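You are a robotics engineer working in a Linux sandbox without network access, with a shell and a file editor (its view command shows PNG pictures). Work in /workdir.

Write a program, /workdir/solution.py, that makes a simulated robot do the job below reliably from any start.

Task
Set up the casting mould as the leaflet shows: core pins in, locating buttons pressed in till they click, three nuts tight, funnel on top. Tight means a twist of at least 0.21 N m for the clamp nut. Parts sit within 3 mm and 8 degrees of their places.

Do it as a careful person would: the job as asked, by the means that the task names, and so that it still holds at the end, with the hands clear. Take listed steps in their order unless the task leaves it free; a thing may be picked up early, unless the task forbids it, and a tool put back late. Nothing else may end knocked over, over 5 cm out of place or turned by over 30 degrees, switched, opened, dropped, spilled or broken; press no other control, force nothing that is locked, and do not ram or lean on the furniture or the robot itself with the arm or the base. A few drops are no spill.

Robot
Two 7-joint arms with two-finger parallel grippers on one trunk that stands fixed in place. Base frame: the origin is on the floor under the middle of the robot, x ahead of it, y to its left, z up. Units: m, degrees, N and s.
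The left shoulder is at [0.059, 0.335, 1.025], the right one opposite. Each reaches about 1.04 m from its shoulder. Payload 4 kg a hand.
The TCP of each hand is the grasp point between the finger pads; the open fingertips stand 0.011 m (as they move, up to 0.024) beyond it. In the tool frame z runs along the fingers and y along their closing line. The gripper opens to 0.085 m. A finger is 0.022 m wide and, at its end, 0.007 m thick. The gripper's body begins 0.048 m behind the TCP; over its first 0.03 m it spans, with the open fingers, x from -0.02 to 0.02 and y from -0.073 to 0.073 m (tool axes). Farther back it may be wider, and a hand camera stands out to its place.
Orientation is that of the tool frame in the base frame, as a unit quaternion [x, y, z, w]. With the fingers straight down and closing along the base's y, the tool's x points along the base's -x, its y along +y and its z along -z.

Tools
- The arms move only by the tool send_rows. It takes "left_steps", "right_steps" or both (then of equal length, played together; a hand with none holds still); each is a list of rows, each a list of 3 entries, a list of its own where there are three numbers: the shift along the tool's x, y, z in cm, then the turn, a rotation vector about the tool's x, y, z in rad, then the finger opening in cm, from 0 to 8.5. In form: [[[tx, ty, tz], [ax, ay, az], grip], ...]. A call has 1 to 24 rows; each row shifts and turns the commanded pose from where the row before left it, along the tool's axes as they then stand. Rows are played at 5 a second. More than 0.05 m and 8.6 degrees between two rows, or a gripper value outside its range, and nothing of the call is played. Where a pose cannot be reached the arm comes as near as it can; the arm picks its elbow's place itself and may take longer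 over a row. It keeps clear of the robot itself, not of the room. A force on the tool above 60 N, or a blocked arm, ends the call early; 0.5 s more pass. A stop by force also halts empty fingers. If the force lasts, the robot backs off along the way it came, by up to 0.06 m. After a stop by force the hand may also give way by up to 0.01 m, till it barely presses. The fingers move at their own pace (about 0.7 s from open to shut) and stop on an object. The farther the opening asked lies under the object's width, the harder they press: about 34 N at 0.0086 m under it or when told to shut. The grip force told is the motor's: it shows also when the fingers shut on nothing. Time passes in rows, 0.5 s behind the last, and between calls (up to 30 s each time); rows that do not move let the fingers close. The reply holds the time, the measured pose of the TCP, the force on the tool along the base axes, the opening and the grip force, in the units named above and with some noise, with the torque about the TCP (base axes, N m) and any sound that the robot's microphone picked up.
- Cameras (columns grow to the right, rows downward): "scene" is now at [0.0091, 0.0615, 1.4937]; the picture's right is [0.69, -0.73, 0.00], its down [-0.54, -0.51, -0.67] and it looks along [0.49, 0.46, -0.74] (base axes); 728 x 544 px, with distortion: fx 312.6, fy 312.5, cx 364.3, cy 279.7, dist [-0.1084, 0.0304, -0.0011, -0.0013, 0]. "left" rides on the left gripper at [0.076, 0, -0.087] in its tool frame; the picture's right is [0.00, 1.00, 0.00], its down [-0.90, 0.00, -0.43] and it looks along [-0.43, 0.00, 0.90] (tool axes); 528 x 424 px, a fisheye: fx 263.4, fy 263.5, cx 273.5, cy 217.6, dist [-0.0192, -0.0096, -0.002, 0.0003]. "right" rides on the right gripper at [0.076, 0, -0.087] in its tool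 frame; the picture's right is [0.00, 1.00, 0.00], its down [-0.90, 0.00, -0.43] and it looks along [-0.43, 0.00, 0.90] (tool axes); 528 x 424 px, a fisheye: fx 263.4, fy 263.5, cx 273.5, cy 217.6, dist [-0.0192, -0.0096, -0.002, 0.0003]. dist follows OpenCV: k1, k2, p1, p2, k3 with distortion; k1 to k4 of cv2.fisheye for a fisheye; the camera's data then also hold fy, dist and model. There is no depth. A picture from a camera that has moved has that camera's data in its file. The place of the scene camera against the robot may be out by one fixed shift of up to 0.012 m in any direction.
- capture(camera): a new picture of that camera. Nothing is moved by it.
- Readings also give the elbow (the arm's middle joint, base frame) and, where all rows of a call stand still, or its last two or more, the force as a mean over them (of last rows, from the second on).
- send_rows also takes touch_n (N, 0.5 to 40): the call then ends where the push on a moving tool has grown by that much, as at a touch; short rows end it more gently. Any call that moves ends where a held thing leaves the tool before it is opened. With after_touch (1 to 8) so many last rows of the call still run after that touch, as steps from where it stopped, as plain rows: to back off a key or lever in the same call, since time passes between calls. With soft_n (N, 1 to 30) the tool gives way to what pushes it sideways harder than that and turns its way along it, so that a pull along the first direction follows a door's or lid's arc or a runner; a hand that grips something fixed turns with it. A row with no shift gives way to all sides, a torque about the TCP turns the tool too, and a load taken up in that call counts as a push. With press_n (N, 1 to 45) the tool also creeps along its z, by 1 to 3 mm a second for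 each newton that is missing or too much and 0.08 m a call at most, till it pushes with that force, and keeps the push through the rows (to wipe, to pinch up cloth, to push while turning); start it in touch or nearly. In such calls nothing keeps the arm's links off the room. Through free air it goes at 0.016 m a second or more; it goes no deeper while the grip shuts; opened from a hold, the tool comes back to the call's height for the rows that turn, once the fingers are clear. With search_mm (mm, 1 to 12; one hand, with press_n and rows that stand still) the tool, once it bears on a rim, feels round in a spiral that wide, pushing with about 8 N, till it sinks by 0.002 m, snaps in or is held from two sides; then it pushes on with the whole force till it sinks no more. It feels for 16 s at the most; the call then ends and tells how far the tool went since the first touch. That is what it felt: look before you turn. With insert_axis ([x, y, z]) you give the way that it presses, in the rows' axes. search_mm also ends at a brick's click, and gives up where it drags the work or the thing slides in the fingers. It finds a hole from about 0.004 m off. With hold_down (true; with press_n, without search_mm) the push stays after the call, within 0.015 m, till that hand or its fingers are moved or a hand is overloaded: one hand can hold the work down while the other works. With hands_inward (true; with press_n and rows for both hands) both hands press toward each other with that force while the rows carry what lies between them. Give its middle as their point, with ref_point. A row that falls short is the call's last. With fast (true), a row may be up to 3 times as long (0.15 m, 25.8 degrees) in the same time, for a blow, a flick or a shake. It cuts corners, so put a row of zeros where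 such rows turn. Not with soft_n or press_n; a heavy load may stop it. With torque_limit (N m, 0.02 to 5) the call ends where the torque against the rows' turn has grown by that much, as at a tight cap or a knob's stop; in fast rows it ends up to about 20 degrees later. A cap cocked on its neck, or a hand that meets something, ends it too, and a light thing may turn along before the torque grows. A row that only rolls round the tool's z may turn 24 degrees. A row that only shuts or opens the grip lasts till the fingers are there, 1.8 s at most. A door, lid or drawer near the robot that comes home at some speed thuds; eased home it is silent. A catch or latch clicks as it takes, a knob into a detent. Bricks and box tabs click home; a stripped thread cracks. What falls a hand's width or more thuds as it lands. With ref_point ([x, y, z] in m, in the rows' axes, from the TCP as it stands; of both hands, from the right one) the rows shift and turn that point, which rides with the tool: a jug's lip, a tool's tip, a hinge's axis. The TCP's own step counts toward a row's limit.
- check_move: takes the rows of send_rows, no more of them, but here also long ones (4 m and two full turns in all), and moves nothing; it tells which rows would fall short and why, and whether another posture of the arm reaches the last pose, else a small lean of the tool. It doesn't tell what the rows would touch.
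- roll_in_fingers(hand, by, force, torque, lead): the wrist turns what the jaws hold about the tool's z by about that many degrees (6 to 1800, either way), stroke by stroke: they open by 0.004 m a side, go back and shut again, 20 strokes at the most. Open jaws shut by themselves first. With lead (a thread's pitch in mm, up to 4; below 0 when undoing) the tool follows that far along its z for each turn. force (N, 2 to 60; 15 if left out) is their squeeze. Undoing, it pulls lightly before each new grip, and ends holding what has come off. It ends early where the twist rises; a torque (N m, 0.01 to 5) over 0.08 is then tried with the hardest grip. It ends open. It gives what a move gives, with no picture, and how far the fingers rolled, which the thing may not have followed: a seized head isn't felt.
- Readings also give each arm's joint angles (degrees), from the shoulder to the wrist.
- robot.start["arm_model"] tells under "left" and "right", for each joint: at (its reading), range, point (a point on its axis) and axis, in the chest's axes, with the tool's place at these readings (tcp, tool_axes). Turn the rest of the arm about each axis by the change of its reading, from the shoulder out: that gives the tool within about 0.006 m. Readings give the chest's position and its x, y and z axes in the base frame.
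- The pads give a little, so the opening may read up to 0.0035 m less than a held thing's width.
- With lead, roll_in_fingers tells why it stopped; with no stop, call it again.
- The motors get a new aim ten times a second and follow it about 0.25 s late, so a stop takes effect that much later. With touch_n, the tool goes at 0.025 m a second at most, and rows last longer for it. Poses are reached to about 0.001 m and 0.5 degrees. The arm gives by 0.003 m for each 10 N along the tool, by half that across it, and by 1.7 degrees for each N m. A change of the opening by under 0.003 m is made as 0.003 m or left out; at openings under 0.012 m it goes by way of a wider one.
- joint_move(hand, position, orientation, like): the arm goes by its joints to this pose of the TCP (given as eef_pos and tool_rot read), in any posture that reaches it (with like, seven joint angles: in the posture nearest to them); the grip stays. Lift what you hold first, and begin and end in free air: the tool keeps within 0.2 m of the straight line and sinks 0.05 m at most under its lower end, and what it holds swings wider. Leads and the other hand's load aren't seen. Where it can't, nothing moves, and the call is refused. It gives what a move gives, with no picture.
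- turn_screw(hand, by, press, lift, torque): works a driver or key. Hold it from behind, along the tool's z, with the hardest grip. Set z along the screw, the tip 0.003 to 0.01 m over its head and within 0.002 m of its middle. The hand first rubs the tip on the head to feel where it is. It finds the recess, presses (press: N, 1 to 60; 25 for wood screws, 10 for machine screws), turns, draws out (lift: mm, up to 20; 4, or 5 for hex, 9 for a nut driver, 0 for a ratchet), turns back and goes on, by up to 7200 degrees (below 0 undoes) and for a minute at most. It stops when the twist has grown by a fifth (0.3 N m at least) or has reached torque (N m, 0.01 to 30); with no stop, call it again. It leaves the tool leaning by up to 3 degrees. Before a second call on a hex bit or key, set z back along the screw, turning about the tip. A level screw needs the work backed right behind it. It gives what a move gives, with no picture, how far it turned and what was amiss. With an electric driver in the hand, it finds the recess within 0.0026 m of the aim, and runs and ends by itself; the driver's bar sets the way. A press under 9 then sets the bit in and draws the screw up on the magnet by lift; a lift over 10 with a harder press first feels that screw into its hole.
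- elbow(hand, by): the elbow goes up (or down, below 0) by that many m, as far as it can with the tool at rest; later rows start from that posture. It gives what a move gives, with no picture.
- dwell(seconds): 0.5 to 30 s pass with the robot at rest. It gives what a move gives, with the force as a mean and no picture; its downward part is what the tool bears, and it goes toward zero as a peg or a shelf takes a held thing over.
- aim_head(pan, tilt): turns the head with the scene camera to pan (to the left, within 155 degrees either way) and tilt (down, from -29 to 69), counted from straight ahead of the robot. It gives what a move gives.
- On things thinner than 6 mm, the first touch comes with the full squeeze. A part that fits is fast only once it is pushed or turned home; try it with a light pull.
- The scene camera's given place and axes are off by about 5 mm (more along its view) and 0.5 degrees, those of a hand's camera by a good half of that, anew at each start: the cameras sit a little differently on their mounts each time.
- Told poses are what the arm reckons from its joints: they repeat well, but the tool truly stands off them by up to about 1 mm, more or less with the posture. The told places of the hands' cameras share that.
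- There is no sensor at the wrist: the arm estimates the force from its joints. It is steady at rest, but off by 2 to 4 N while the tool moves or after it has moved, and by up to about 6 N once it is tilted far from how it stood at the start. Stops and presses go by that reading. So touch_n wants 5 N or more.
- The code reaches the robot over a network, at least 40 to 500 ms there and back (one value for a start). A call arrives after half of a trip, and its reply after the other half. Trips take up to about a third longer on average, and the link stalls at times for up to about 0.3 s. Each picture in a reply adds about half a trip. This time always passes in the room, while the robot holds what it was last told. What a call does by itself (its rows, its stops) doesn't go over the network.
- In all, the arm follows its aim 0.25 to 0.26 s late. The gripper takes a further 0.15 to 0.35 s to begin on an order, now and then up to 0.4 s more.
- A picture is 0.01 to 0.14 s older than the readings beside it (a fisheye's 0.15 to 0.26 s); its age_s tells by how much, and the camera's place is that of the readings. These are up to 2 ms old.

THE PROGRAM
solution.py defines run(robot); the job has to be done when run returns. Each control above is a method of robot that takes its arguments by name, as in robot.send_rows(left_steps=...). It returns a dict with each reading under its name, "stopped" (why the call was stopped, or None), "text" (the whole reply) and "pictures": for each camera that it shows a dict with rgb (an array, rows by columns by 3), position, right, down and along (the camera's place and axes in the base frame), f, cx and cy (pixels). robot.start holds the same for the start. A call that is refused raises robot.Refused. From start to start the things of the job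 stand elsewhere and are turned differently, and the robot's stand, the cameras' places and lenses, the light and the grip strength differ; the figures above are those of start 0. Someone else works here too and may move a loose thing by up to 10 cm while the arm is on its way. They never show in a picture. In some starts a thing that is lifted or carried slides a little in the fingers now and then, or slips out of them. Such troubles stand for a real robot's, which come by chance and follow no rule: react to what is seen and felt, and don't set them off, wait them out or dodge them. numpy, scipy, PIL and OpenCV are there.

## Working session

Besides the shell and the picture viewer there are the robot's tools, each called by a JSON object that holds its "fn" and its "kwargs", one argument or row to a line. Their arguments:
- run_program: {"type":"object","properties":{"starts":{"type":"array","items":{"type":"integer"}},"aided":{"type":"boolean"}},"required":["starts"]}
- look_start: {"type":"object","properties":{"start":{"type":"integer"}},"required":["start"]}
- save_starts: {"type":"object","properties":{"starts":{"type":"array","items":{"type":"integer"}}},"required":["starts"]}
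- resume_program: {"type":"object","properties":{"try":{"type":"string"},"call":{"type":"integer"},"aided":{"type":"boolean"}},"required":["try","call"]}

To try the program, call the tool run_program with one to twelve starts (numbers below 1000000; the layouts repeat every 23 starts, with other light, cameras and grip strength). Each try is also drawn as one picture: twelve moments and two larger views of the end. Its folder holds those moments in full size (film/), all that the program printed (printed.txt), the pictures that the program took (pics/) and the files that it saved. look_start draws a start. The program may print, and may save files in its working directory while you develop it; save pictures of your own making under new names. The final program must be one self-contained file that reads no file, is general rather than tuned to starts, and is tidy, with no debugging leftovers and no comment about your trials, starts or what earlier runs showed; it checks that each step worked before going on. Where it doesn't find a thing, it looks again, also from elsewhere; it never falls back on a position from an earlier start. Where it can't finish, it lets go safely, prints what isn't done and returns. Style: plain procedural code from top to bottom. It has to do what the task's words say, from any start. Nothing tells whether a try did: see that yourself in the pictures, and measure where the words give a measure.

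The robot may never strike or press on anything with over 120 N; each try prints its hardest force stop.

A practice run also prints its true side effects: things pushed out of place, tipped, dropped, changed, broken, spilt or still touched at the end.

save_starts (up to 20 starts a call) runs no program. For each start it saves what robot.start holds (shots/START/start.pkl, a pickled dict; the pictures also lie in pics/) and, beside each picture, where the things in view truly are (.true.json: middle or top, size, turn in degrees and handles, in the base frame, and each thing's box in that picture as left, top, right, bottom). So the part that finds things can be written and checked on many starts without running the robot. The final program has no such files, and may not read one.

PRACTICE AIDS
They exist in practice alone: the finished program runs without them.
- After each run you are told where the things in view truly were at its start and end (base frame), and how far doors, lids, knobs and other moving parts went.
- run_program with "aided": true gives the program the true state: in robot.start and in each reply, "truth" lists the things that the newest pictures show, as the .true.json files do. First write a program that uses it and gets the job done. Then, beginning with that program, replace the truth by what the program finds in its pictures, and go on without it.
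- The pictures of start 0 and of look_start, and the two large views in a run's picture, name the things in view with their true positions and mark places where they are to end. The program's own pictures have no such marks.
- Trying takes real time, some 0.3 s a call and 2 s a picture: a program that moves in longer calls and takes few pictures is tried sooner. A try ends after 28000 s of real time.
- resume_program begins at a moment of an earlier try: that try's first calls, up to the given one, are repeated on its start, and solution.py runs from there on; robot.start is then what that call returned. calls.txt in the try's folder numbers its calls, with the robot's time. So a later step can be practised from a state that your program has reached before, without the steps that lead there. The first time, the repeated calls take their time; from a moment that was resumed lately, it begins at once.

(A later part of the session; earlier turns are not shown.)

{"fn": "run_program", "kwargs": {
  "starts": [7],
  "aided": true
}}

```text
start 7: the program ran to its end; ended at 3 s after 8 calls; force stops 0; side effects: none; picture: runs/004_start7/film.png
truly, at the start (base frame, m): mould table middle [0.619, -0.138, 0.907], turned -135.0 degrees; lower mould half middle [0.668, 0.053, 0.878], turned -115.0 degrees; core pin middle [0.502, -0.174, 0.882], turned 117.0 degrees; core pin middle [0.437, -0.028, 0.882], turned 125.0 degrees; core pin middle [0.447, -0.172, 0.882], turned 103.0 degrees; upper mould half middle [0.801, -0.066, 0.878], turned -150.0 degrees; clamp plate middle [0.779, 0.182, 0.874], turned -134.0 degrees; pouring funnel middle [0.685, -0.309, 0.893], turned 112.0 degrees; locating button middle [0.606, -0.292, 0.877], turned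 -104.0 degrees; locating button middle [0.408, -0.099, 0.877], turned -96.0 degrees; locating button middle [0.454, -0.122, 0.877], turned -96.0 degrees; clamp nut middle [0.736, -0.214, 0.877], turned -128.0 degrees; clamp nut middle [0.756, -0.366, 0.877], turned -137.0 degrees; clamp nut middle [0.548, -0.235, 0.877], turned -136.0 degrees; fan setting middle [0.305, -0.517, 0.807], turned -135.0 degrees
truly, at the end (base frame, m): mould table middle [0.619, -0.138, 0.907], turned -135.0 degrees; lower mould half middle [0.668, 0.053, 0.878], turned -115.0 degrees; core pin middle [0.502, -0.174, 0.882], turned 117.0 degrees; core pin middle [0.437, -0.028, 0.882], turned 125.0 degrees; core pin middle [0.447, -0.172, 0.882], turned 103.0 degrees; upper mould half middle [0.801, -0.066, 0.878], turned -150.0 degrees; clamp plate middle [0.779, 0.182, 0.874], turned -134.0 degrees; pouring funnel middle [0.685, -0.309, 0.893], turned 112.0 degrees; locating button middle [0.606, -0.292, 0.877], turned -104.0 degrees; locating button middle [0.408, -0.099, 0.877], turned -96.0 degrees; locating button middle [0.454, -0.122, 0.877], turned -96.0 degrees; clamp nut middle [0.736, -0.214, 0.877], turned -128.0 degrees; clamp nut middle [0.756, -0.366, 0.877], turned -137.0 degrees; clamp nut middle [0.548, -0.235, 0.877], turned -136.0 degrees
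[{'name': 'mould table', 'centre': [0.619, -0.138, 0.907], 'size': [0.16, 0.16, 0.074], 'yaw': -135.0, 'tilt': 0, 'foot_top_z': [0.87, 0.944]}, {'name': 'lower mould half', 'centre': [0.668, 0.053, 0.878], 'size': [0.15, 0.15, 0.016], 'yaw': -115.0, 'tilt': 0, 'foot_top_z': [0.87, 0.886]}, {'name': 'core pin', 'centre': [0.502, -0.174, 0.882], 'size': [0.013, 0.013, 0.024], 'yaw': 117.0, 'tilt': 0, 'foot_top_z': [0.87, 0.894]}, {'name': 'core pin', 'centre': [0.437, -0.028, 0.882], 'size': [0.013, 0.013, 0.024], 'yaw': 125.0, 'tilt': 0, 'foot_top_z': [0.87, 0.894]}, {'name': 'core pin', 'centre': [0.447, -0.172, 0.882], 'size': [0.013, 0.013, 0.024], 'yaw': 103.0, 'tilt': 0, 'foot_top_z': [0.87, 0.894]}, {'name': 'upper mould half', 'centre': [0.801, -0.066, 0.878], 'size': [0.15, 0.15, 0.016], 'yaw': -150.0, 'tilt': 0, 'foot_top_z': [0.87, 0.886]}, {'name': 'clamp plate', 'centre': [0.779, 0.182, 0.874], 'size': [0.137, 0.119, 0.008], 'yaw': -134.0, 'tilt': 0, 'foot_top_z': [0.87, 0.878]}, {'name': 'pouring funnel', 'centre': [0.685, -0.309, 0.893], 'size': [0.054, 0.054, 0.046], 'yaw': 112.0, 'tilt': 0, 'foot_top_z': [0.87, 0.916]}, {'name': 'locating button', 'centre': [0.606, -0.292, 0.877], 'size': [0.013, 0.013, 0.02], 'yaw': -104.0, 'tilt': 90, 'foot_top_z': [0.87, 0.883]}, {'name': 'locating button', 'centre': [0.408, -0.099, 0.877], 'size': [0.013, 0.013, 0.02], 'yaw': -96.0, 'tilt': 90, 'foot_top_z': [0.87, 0.883]}, {'name': 'locating button', 'centre': [0.454, -0.122, 0.877], 'size': [0.013, 0.013, 0.02], 'yaw': -96.0, 'tilt': 90, 'foot_top_z': [0.87, 0.883]}, {'name': 'clamp nut', 'centre': [0.736, -0.214, 0.877], 'size': [0.03, 0.03, 0.014], 'yaw': -128.0, 'tilt': 0, 'foot_top_z': [0.87, 0.884]}, {'name': 'clamp nut', 'centre': [0.756, -0.366, 0.877], 'size':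 [0.03, 0.03, 0.014], 'yaw': -137.0, 'tilt': 0, 'foot_top_z': [0.87, 0.884]}, {'name': 'clamp nut', 'centre': [0.548, -0.235, 0.877], 'size': [0.03, 0.03, 0.014], 'yaw': -136.0, 'tilt': 0, 'foot_top_z': [0.87, 0.884]}, {'name': 'fan setting', 'centre': [0.305, -0.517, 0.807], 'size': [0.13, 0.078, 0.014], 'yaw': -135.0, 'tilt': 0, 'foot_top_z': [0.8, 0.814]}]
refused it found no way there; nothing moved
refused it found no way there; nothing moved
refused it found no way there; nothing moved
refused it found no way there; nothing moved
refused it found no way there; nothing moved
refused it found no way there; nothing moved
refused it found no way there; nothing moved
```

```bash
cd /workdir; cat runs/004_start7/calls.txt; ls -R runs/004_start7 | head -30
```

```text
1 1.3 s send_rows
runs/004_start7:
calls.txt
film
film.png
pics
printed.txt
solution.py

runs/004_start7/film:
00_0s.png
01_0s.png
02_0s.png
03_0s.png
04_0s.png
05_0s.png
06_3s.png
07_3s.png
08_3s.png
09_3s.png
10_3s.png
11_3s.png

runs/004_start7/pics:
000_left.json
000_left.png
000_right.json
000_right.png
000_scene.json
000_scene.png
```

View /workdir/runs/004_start7/film.png

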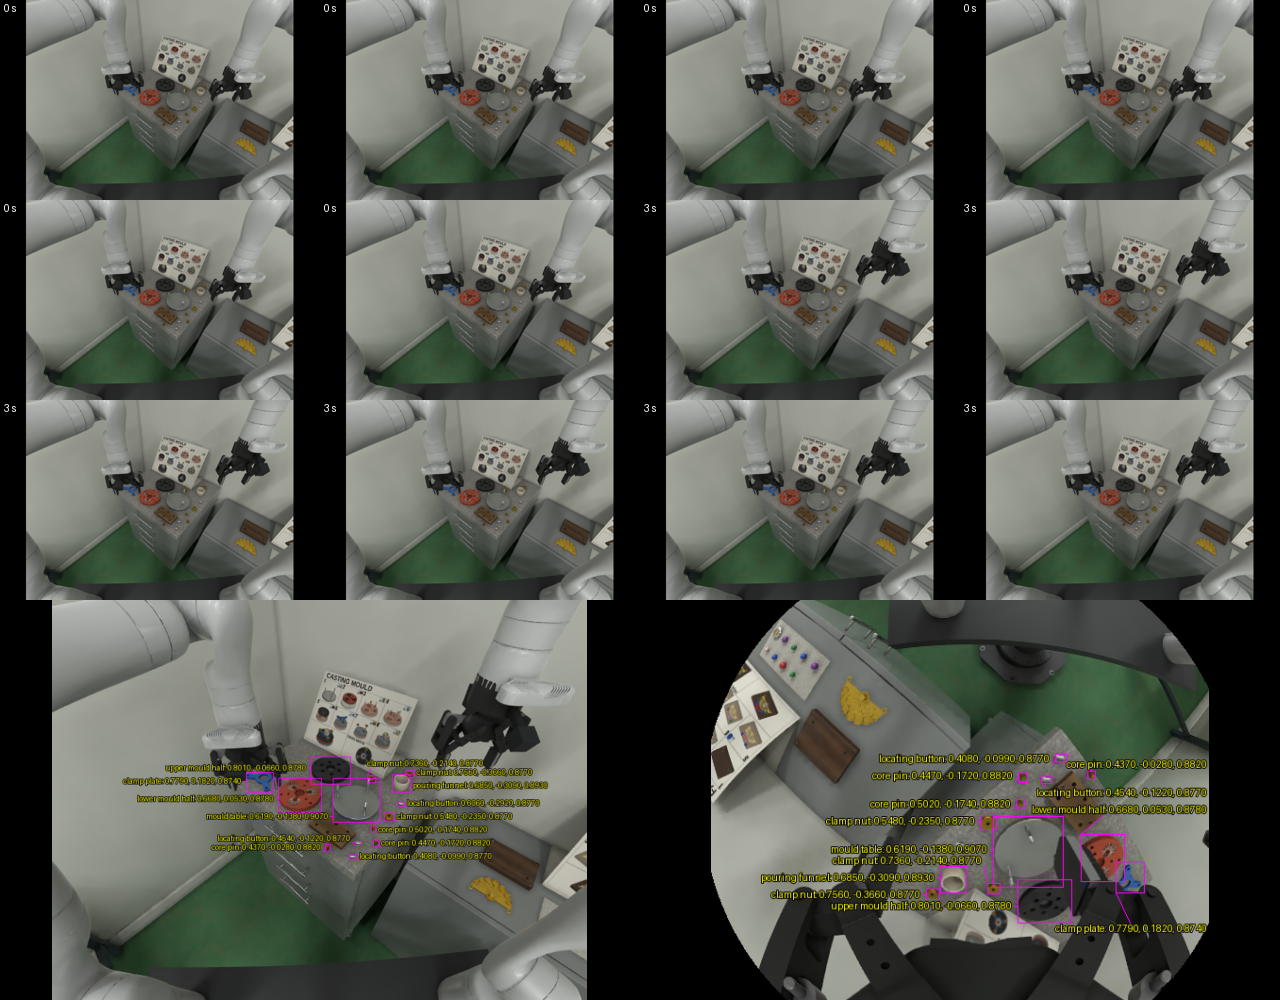

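```bash
cd /workdir; cat > kin.py <<'E'
import numpy as np
from scipy.spatial.transform import Rotation as Rot
def rodr(a,t):
    K=np.array([[0,-a[2],a[1]],[a[2],0,-a[0]],[-a[1],a[0],0]])
    return np.eye(3)+np.sin(t)*K+(1-np.cos(t))*K@K
class Arm:
    def __init__(s,start,hand):
        m=start['arm_model'][hand]
        s.at=np.radians(m['at']); s.lim=np.radians(m['range']); s.pt=np.array(m['point'])+start['chest position']
        s.ax=np.array(m['axis']); s.ax/=np.linalg.norm(s.ax,axis=1)[:,None]
        s.tcp=np.array(m['tcp'])+start['chest position']; s.R=np.array(m['tool_axes']).T
    def fk(s,q):
        R=np.eye(3);t=np.zeros(3);P=[];A=[]
        for i in range(7):
            P.append(R@s.pt[i]+t);A.append(R@s.ax[i])
            Q=rodr(s.ax[i],q[i]-s.at[i]); t=t+R@(s.pt[i]-Q@s.pt[i]); R=R@Q
        return R@s.tcp+t,R@s.R,np.array(P),np.array(A)
    def ik(s,p,R,q):
        q=q.copy()
        for it in range(100):
            x,Q,P,A=s.fk(q)
            e=np.r_[p-x,0.3*Rot.from_matrix(R@Q.T).as_rotvec()]
            if np.linalg.norm(e)<1e-4: break
            J=np.vstack([np.cross(A,x-P).T,0.3*A.T])
            dq=J.T@np.linalg.solve(J@J.T+1e-3*np.eye(6),e)
            q=np.clip(q+dq*min(1,0.3/abs(dq).max()),s.lim[:,0],s.lim[:,1])
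        return q,np.linalg.norm(e)
if __name__=='__main__':
    import pickle
    for st in (7,0,1):
      d=pickle.load(open(f'shots/{st}/start.pkl','rb'))
      for h in('left','right'):
        A=Arm(d,h)
        x,Q,P,a=A.fk(np.zeros(7))
        print(h,np.degrees(A.at).round(),x.round(4));
        if st==7: print(P.round(4),a.round(3),Q.round(3))
E
python3 kin.py
```

```text
left [  9.  18. -28.  71.   8.  93. 145.] [0.0597 0.3288 2.0695]
[[0.0598 0.3301 0.8965]
 [0.0598 0.3355 1.0249]
 [0.0599 0.3419 1.2353]
 [0.0598 0.3354 1.4457]
 [0.0599 0.3291 1.6541]
 [0.0599 0.3289 1.76  ]
 [0.0598 0.3288 1.9274]] [[ 0.  0. -1.]
 [ 0.  1.  0.]
 [ 0.  0.  1.]
 [ 0.  1.  0.]
 [-0.  0.  1.]
 [ 0.  1. -0.]
 [-0.  0.  1.]] [[-1. -0. -0.]
 [ 0. -1.  0.]
 [-0.  0.  1.]]
right [118. -27.  72.  90.  26.  98. 136.] [ 0.0597 -0.3285  2.0695]
[[ 0.0598 -0.3299  0.8965]
 [ 0.0598 -0.3353  1.0249]
 [ 0.0598 -0.3416  1.2353]
 [ 0.0598 -0.3353  1.4457]
 [ 0.0598 -0.3289  1.6541]
 [ 0.0598 -0.3287  1.76  ]
 [ 0.0598 -0.3285  1.9274]] [[ 0.  0.  1.]
 [-0.  1.  0.]
 [ 0. -0. -1.]
 [ 0.  1. -0.]
 [ 0. -0. -1.]
 [-0.  1. -0.]
 [ 0. -0. -1.]] [[-1.  0. -0.]
 [-0. -1.  0.]
 [-0.  0.  1.]]
left [ -10.   -0.    4.   85.   -0.   95. -166.] [0.0601 0.3287 2.0695]
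right [ 51.  25.   2.  55.  -1. 100. 131.] [ 0.0599 -0.3284  2.0694]
left [ 49.  25.  -2.  65.   1.  90. 129.] [0.06   0.3288 2.0694]
right [  15.   16.   50.   83.  -12.   87. -145.] [ 0.0602 -0.3286  2.0694]
```

```bash
cd /workdir; cat > solution.py <<'E'
import numpy as np, cv2, pickle
from scipy.spatial.transform import Rotation as Rot

def run(robot):
    s=robot.start
    T=[t for t in s['truth'] if t['name']=='mould table'][0]
    a=np.radians(T['yaw']); u=np.array([np.cos(a),np.sin(a),0]); v=np.array([-np.sin(a),np.cos(a),0]); z=np.array([0,0,1.])
    O=np.array([T['centre'][0],T['centre'][1],0])
    CAM=np.array([0.076,0,-0.087]); c,sn=0.902,0.4318
    Rc=np.array([[0,1,0],[-c,0,-sn],[-sn,0,c]]).T
    def look(hand,target,direction,dist,right):
        d=direction/np.linalg.norm(direction); r=right-d*(right@d); r/=np.linalg.norm(r)
        Rw=np.array([r,np.cross(d,r),d]).T
        Rt=Rw@Rc.T
        p=target-d*dist-Rt@CAM
        try:
            o=robot.joint_move(hand=hand,position=list(p),orientation=list(Rot.from_matrix(Rt).as_quat()))
        except robot.Refused as e:
            print('refused',e,p); return
        o=robot.capture(camera=hand)
        print(o['left_eef_pos'],o['left_joint angles'])
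        return o
    L=O-0.21*u+0.266*v+1.003*z
    d=v*0.85-z*0.52
    look('left',L,d,0.33,-u)
    for du in(-0.13,0,0.13):
        for dz in(0.07,-0.01):
            look('left',L+du*u+dz*(z*0.8+v*0.6),d,0.19,-u)
    dn=v*0.4318-z*0.902
    for uu,vv in ((0,0),(-.17,-.1),(-.18,.078),(-.346,-.133),(0.066,0.152),(0.0,-0.14)):
        look('left',O+uu*u+vv*v+0.885*z,v*0.3-z,0.2,-u)
    print(o['text'])
E
```

```text
(no output)
```

{"fn": "run_program", "kwargs": {
  "starts": [0],
  "aided": true
}}

```text
start 0: the program crashed; ended at 3 s after 2 calls; force stops 0; side effects: none; picture: runs/005_start0/film.png
truly, at the start (base frame, m): mould table middle [0.535, 0.39, 0.907], turned -90.0 degrees; lower mould half middle [0.435, 0.56, 0.878], turned -70.0 degrees; core pin middle [0.491, 0.682, 0.882], turned 27.0 degrees; core pin middle [0.343, 0.394, 0.882], turned 158.0 degrees; core pin middle [0.567, 0.273, 0.882], turned -144.0 degrees; upper mould half middle [0.613, 0.57, 0.878], turned -105.0 degrees; clamp plate middle [0.402, 0.736, 0.874], turned -86.0 degrees; pouring funnel middle [0.687, 0.324, 0.893], turned -88.0 degrees; locating button middle [0.442, 0.337, 0.877], turned -152.0 degrees; locating button middle [0.356, 0.28, 0.877], turned -23.0 degrees; locating button middle [0.626, 0.235, 0.877], turned 142.0 degrees; clamp nut middle [0.774, 0.33, 0.877], turned -98.0 degrees; clamp nut middle [0.762, 0.266, 0.877], turned -150.0 degrees; clamp nut middle [0.475, 0.272, 0.877], turned -137.0 degrees; fan setting middle [0.581, -0.1, 0.807], turned -90.0 degrees
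truly, at the end (base frame, m): mould table middle [0.535, 0.39, 0.907], turned -90.0 degrees; lower mould half middle [0.435, 0.56, 0.878], turned -70.0 degrees; core pin middle [0.491, 0.682, 0.882], turned 27.0 degrees; core pin middle [0.343, 0.394, 0.882], turned 158.0 degrees; core pin middle [0.567, 0.273, 0.882], turned -144.0 degrees; upper mould half middle [0.613, 0.57, 0.878], turned -105.0 degrees; clamp plate middle [0.402, 0.736, 0.874], turned -86.0 degrees; pouring funnel middle [0.687, 0.324, 0.893], turned -88.0 degrees; locating button middle [0.442, 0.337, 0.877], turned -152.0 degrees; locating button middle [0.356, 0.28, 0.877], turned -23.0 degrees; locating button middle [0.626, 0.235, 0.877], turned 142.0 degrees; clamp nut middle [0.774, 0.33, 0.877], turned -98.0 degrees; clamp nut middle [0.762, 0.266, 0.877], turned -150.0 degrees; clamp nut middle [0.475, 0.272, 0.877], turned -137.0 degrees; leaflet middle [0.801, 0.6, 1.003], turned -90.0 degrees; top drawer middle [0.543, 0.53, 0.738], slid to 0.0 (shut 0.0, open 0.445)
truly, parts that move: top drawer slides from 0 (shut) to 445 (open) mm: 0 at the start, 0 to 0 on the way, 0 at the end
Traceback (most recent call last):
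  File "solution.py", line 25, in run
    look('left',L,d,0.33,-u)
    ~~~~^^^^^^^^^^^^^^^^^^^^
  File "solution.py", line 21, in look
    print(o['left_eef_pos'],o['left_joint angles'])
          ~^^^^^^^^^^^^^^^^
KeyError: 'left_eef_pos'
```

```bash
cd /workdir; python3 - <<'E'
s=open('solution.py').read()
s=s.replace("""        o=robot.capture(camera=hand)
        print(o['left_eef_pos'],o['left_joint angles'])
""","""        c=robot.capture(camera=hand)
        print(o['left_eef_pos'],o['left_joint angles'],c['text'],list(c))
""").replace("    print(o['text'])\n","")
open('solution.py','w').write(s)
E
```

```text
(no output)
```

{"fn": "run_program", "kwargs": {
  "starts": [0],
  "aided": true
}}

```text
start 0: the program ran to its end; ended at 41 s after 25 calls; force stops 0; side effects: none; picture: runs/006_start0/film.png
truly, at the start (base frame, m): mould table middle [0.535, 0.39, 0.907], turned -90.0 degrees; lower mould half middle [0.435, 0.56, 0.878], turned -70.0 degrees; core pin middle [0.491, 0.682, 0.882], turned 27.0 degrees; core pin middle [0.343, 0.394, 0.882], turned 158.0 degrees; core pin middle [0.567, 0.273, 0.882], turned -144.0 degrees; upper mould half middle [0.613, 0.57, 0.878], turned -105.0 degrees; clamp plate middle [0.402, 0.736, 0.874], turned -86.0 degrees; pouring funnel middle [0.687, 0.324, 0.893], turned -88.0 degrees; locating button middle [0.442, 0.337, 0.877], turned -152.0 degrees; locating button middle [0.356, 0.28, 0.877], turned -23.0 degrees; locating button middle [0.626, 0.235, 0.877], turned 142.0 degrees; clamp nut middle [0.774, 0.33, 0.877], turned -98.0 degrees; clamp nut middle [0.762, 0.266, 0.877], turned -150.0 degrees; clamp nut middle [0.475, 0.272, 0.877], turned -137.0 degrees;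 fan setting middle [0.581, -0.1, 0.807], turned -90.0 degrees
truly, at the end (base frame, m): mould table middle [0.535, 0.39, 0.907], turned -90.0 degrees; lower mould half middle [0.435, 0.56, 0.878], turned -70.0 degrees; core pin middle [0.491, 0.682, 0.882], turned 27.0 degrees; core pin middle [0.343, 0.394, 0.882], turned 158.0 degrees; core pin middle [0.567, 0.273, 0.882], turned -144.0 degrees; upper mould half middle [0.613, 0.57, 0.878], turned -105.0 degrees; clamp plate middle [0.402, 0.736, 0.874], turned -86.0 degrees; pouring funnel middle [0.687, 0.324, 0.893], turned -88.0 degrees; locating button middle [0.442, 0.337, 0.877], turned -152.0 degrees; locating button middle [0.356, 0.28, 0.877], turned -23.0 degrees; locating button middle [0.626, 0.235, 0.877], turned 142.0 degrees; clamp nut middle [0.774, 0.33, 0.877], turned -98.0 degrees; clamp nut middle [0.762, 0.266, 0.877], turned -150.0 degrees; clamp nut middle [0.475, 0.272, 0.877], turned -137.0 degrees; top drawer middle [0.543, 0.53, 0.738], slid to 0.0 (shut 0.0, open 0.445); fan setting middle [0.581, -0.1, 0.807], turned -90.0 degrees
truly, parts that move: top drawer slides from 0 (shut) to 445 (open) mm: 0 at the start, 0 to 0 on the way, 0 at the end
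[0.6302, 0.6005, 1.1434] [-25.5, 23.9, 14.5, 67.8, -28.3, 64.1, -135.8] taken ['stopped', 'text', 'taken', 'truth', 'pictures']
refused it found no way there; nothing moved [0.79202832 0.73       1.12650645]
[0.7438, 0.7298, 1.0618] [-34.8, 54.5, 14.3, 26.0, -33.3, 75.2, -137.9] taken ['stopped', 'text', 'taken', 'truth', 'pictures']
[0.7914, 0.6005, 1.1254] [-20.7, 50.8, 26.4, 22.8, -37.9, 79.9, -150.1] taken ['stopped', 'text', 'taken', 'truth', 'pictures']
[0.7441, 0.6001, 1.0625] [-16.9, 40.6, 24.8, 55.7, -37.9, 61.1, -136.4] taken ['stopped', 'text', 'taken', 'truth', 'pictures']
[0.7916, 0.4709, 1.1267] [0.1, 41.8, 39.7, 44.6, -40.8, 70.4, -151.8] taken ['stopped', 'text', 'taken', 'truth', 'pictures']
[0.744, 0.4697, 1.0619] [6.7, 36.0, 42.0, 69.4, -44.0, 56.0, -140.0] taken ['stopped', 'text', 'taken', 'truth', 'pictures']
[0.5389, 0.3896, 0.9788] [23.7, 42.1, 59.3, 75.4, -30.7, 89.3, -146.9] taken ['stopped', 'text', 'taken', 'truth', 'pictures']
[0.4389, 0.5602, 0.9783] [2.7, 33.5, 52.2, 85.5, -20.0, 79.9, -129.2] taken ['stopped', 'text', 'taken', 'truth', 'pictures']
[0.6175, 0.5699, 0.9785] [-12.1, 54.8, 35.0, 36.0, -23.1, 101.9, -147.3] taken ['stopped', 'text', 'taken', 'truth', 'pictures']
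[0.4058, 0.7359, 0.9786] [-39.8, 38.1, 12.3, 65.5, -0.7, 82.8, -129.9] taken ['stopped', 'text', 'taken', 'truth', 'pictures']
[0.6912, 0.3239, 0.9784] [6.2, 62.0, 39.6, 19.2, -34.2, 111.4, -173.7] taken ['stopped', 'text', 'taken', 'truth', 'pictures']
[0.3988, 0.3897, 0.9785] [40.7, 26.4, 71.0, 103.9, -21.1, 76.0, -143.5] taken ['stopped', 'text', 'taken', 'truth', 'pictures']
```

```bash
cd /workdir; ls runs/006_start0/pics; cat > mont.py <<'E'
import sys,cv2,numpy as np
# mont.py out cols scale rot files...
out,cols,scale,rot=sys.argv[1],int(sys.argv[2]),float(sys.argv[3]),int(sys.argv[4])
ims=[]
for f in sys.argv[5:]:
    im=cv2.imread(f)
    if rot: im=im[::-1,::-1]
    im=cv2.resize(im,None,fx=scale,fy=scale,interpolation=cv2.INTER_CUBIC if scale>1 else cv2.INTER_AREA)
    cv2.putText(im,f.split('/')[-1][:14],(5,18),0,0.55,(0,255,255),1)
    ims.append(im)
h=max(i.shape[0] for i in ims);w=max(i.shape[1] for i in ims)
ims=[cv2.copyMakeBorder(i,0,h-i.shape[0],0,w-i.shape[1],0) for i in ims]
while len(ims)%cols: ims.append(ims[0]*0)
cv2.imwrite(out,np.vstack([np.hstack(ims[i:i+cols]) for i in range(0,len(ims),cols)]))
E
f=($(ls runs/006_start0/pics/*left.png)); python3 mont.py v/a.png 2 1.6 1 ${f[@]:1:6}
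```

```text
000_left.json
000_left.png
000_right.json
000_right.png
000_scene.json
000_scene.png
002_left.json
002_left.png
006_left.json
006_left.png
008_left.json
008_left.png
011_left.json
011_left.png
013_left.json
013_left.png
016_left.json
016_left.png
018_left.json
018_left.png
021_left.json
021_left.png
023_left.json
023_left.png
026_left.json
026_left.png
028_left.json
028_left.png
031_left.json
031_left.png
```

View /workdir/v/a.png

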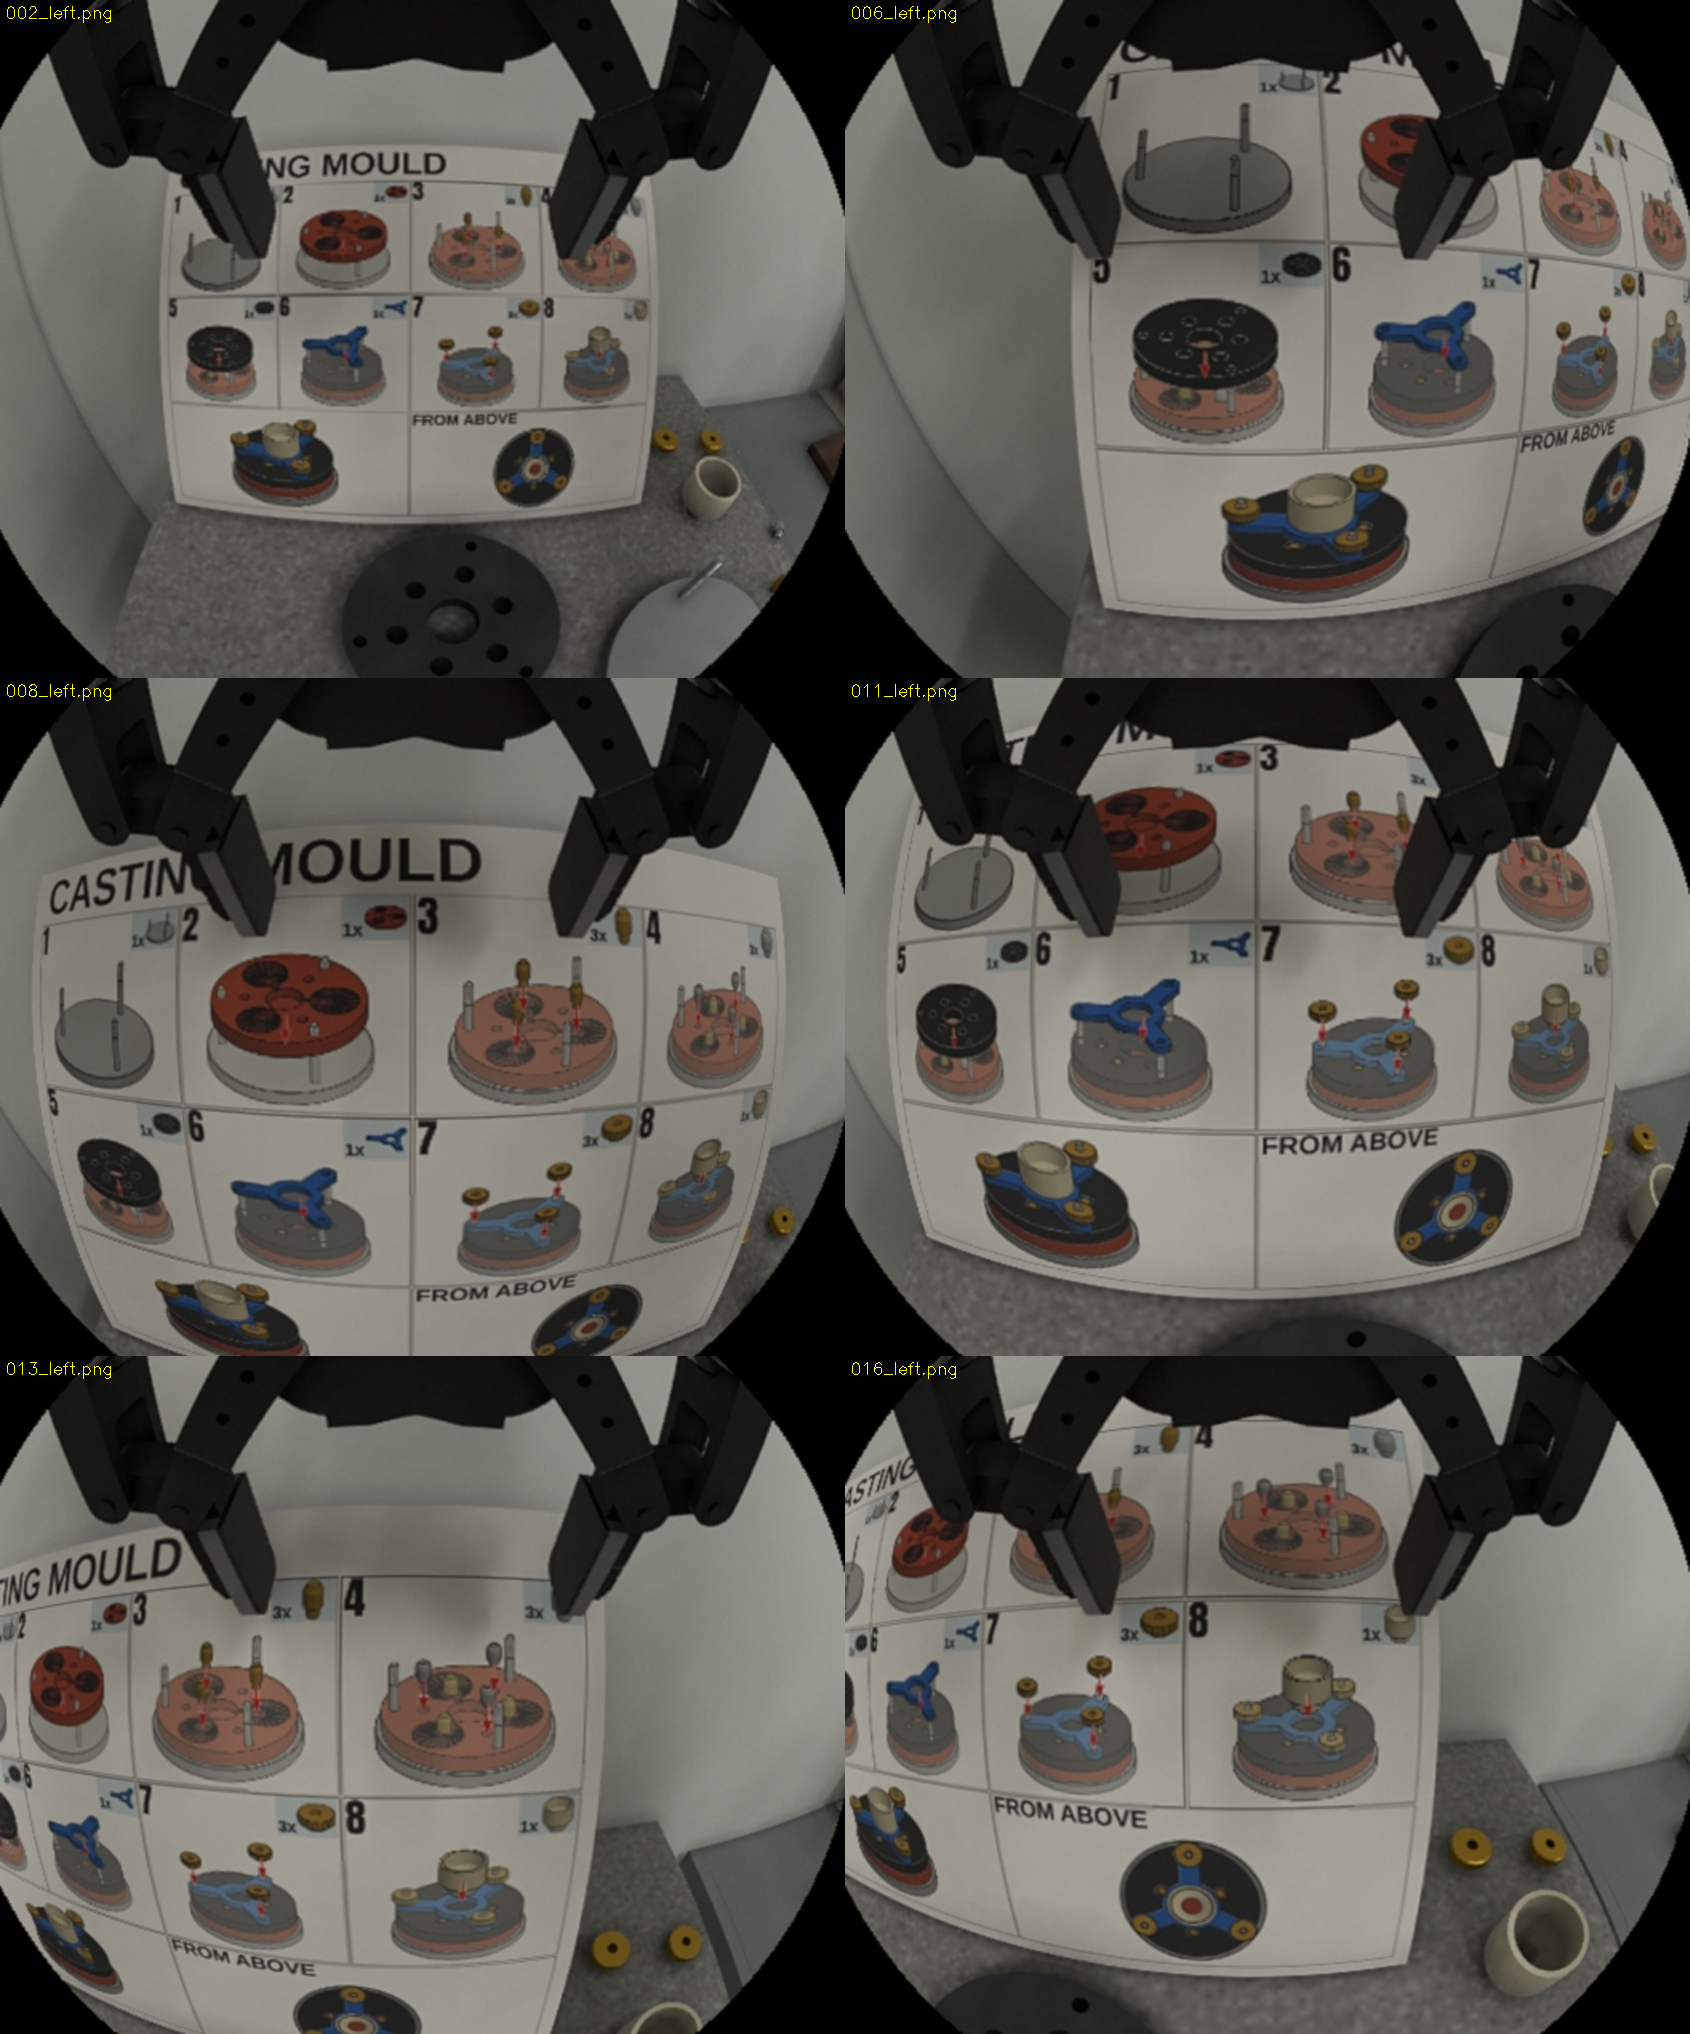

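```bash
cd /workdir; f=($(ls runs/006_start0/pics/*left.png)); python3 mont.py v/a.png 2 1.6 1 ${f[@]:7:6}
```

```text
(no output)
```

View /workdir/v/a.png

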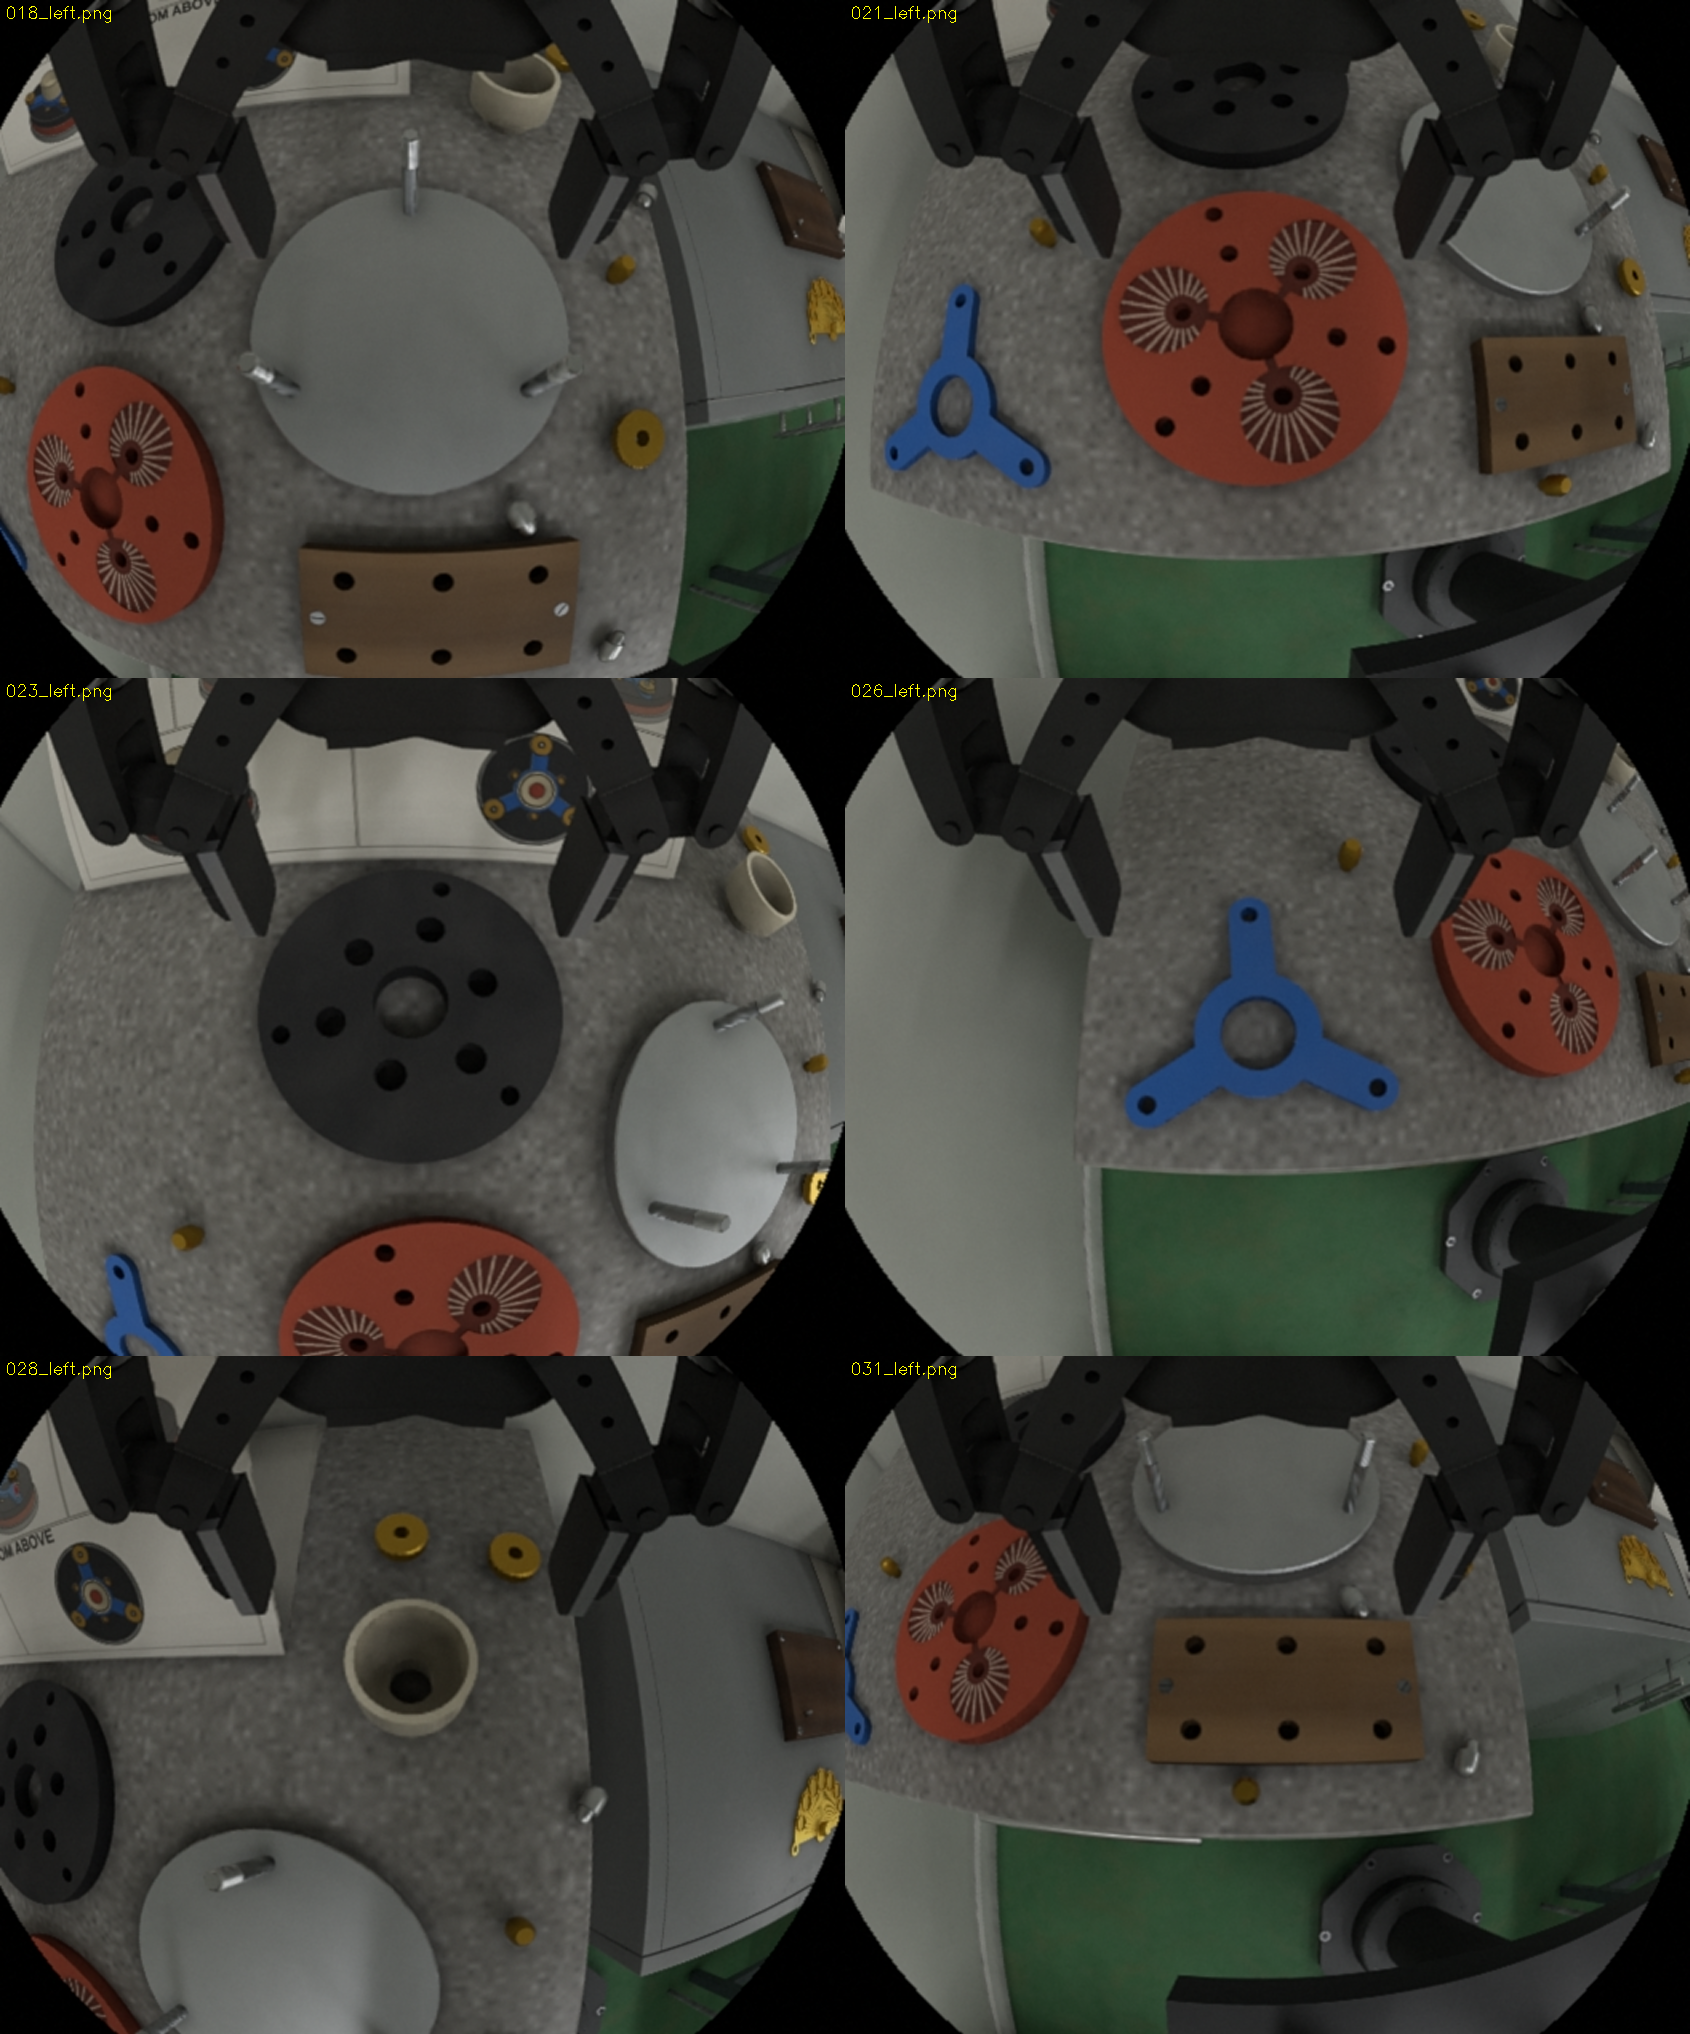

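```bash
cd /workdir; cat > dev.py <<'E'
import numpy as np, cv2, pickle
from scipy.spatial.transform import Rotation as Rot
Z=np.array([0,0,1.])
CAM=np.array([0.076,0,-0.087])
class B: pass
S=B()
def init(robot):
    S.robot=robot; S.last=dict(robot.start); S.grip={'left':8.5,'right':8.5}; S.pics=[]; S.truth=robot.start.get('truth')
def upd(o):
    S.last.update({k:v for k,v in o.items()})
    if o.get('truth'): S.truth=o['truth']
    return o
def pose(h): return np.array(S.last[h+'_eef_pos']),Rot.from_quat(S.last[h+'_tool_rot']).as_matrix()
def tool(yaw,tilt=0):
    "yaw: direction in which the camera looks (deg); tilt leans the fingers that way"
    return (Rot.from_euler('z',yaw,degrees=True)*Rot.from_euler('y',180-tilt,degrees=True)).as_matrix()
def rows(h,p,R,grip=None,step=0.04,ang=8,n=None):
    p0,R0=pose(h)
    if grip is not None: S.grip[h]=grip
    rv=Rot.from_matrix(R0.T@R).as_rotvec()
    n=n or max(1,int(np.ceil(max(np.linalg.norm(p-p0)/step,np.degrees(np.linalg.norm(rv))/ang))))
    out=[]
    for i in range(n):
        Ri=R0@Rot.from_rotvec(rv*i/n).as_matrix()
        out.append([list(Ri.T@(p-p0)/n*100),list(rv/n),S.grip[h]])
    return out
def send(h,r,**k):
    for i in range(0,len(r),24):
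        o=upd(S.robot.send_rows(**{h+'_steps':r[i:i+24]},**k))
        if o['stopped']: print('stopped:',o['stopped']); break
    return o
def move(h,p,R=None,grip=None,step=0.04,**k):
    if R is None: R=pose(h)[1]
    return send(h,rows(h,np.array(p,float),R,grip,step),**k)
def grip(h,w,n=1):
    S.grip[h]=w
    return send(h,[[[0,0,0],[0,0,0],w]]*n)
def jmove(h,p,R,**k):
    return upd(S.robot.joint_move(hand=h,position=list(p),orientation=list(Rot.from_matrix(R).as_quat()),**k))
def shot(h,wait=True):
    if wait: upd(S.robot.dwell(seconds=0.5))
    o=S.robot.capture(camera=h)
    if o.get('truth'): S.truth=o['truth']
    c=dict(o['pictures'][h]); c['hand']=h; c['truth']=o.get('truth')
    if h!='scene': c['tcp'],c['R']=pose(h); c['width']=S.last[h+'_gripper_width']; c['q']=S.last[h+'_joint angles']
    S.pics.append(c); return c
def save(): pickle.dump(S.pics,open('pics.pkl','wb'))
def st(h,tag=''):
    l=S.last; print(tag,'t',l['time'],l[h+'_eef_pos'],'F',l[h+'_contact_force'],'T',l[h+'_torque'],'w',l[h+'_gripper_width'],l[h+'_grip_force'],'q',l[h+'_joint angles'],l['stopped'], [x for x in l['text'].split('\n') if not x.startswith(('left','right','time','chest','head'))])
def things(n): return [t for t in S.truth if t['name']==n]
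E
cat > e1.py <<'E'
def run(robot):
    init(robot); h='left'
    def side(t,yaw,tilt=40,up=0.05,fw=0.02):
        d=np.array([np.cos(np.radians(yaw)),np.sin(np.radians(yaw)),0])
        p=np.array([t[0],t[1],0.87])+up*Z+fw*d
        move(h,np.r_[pose(h)[0][:2],1.02])
        move(h,np.r_[p[:2],1.02],tool(yaw,tilt)); move(h,p); st(h); print(np.round(p-pose(h)[0],4)); shot(h)
    side([0.343,0.394],0,50,0.06,0.035)
    side([0.356,0.28],-23,50,0.05,0.035)
    side([0.356,0.28],67,50,0.07,0.035)
    side([0.475,0.272],50,50,0.10,0.035)
    side([0.687,0.324],-20,45,0.095,0.02)
    side([0.435,0.56],20,40,0.07,0.02)
    side([0.435,0.56],20,0,0.04,0.05)
    side([0.613,0.57],20,30,0.06,0.0)
    side([0.535,0.39],0,45,0.12,0.0)
    side([0.356,0.28],-23,0,0.04,0.05)
    side([0.402,0.736],30,30,0.06,0.0)
    side([0.39,0.39],0,0,0.10,0.05)
    save()
E
cat dev.py e1.py > solution.py
```

```text
(no output)
```

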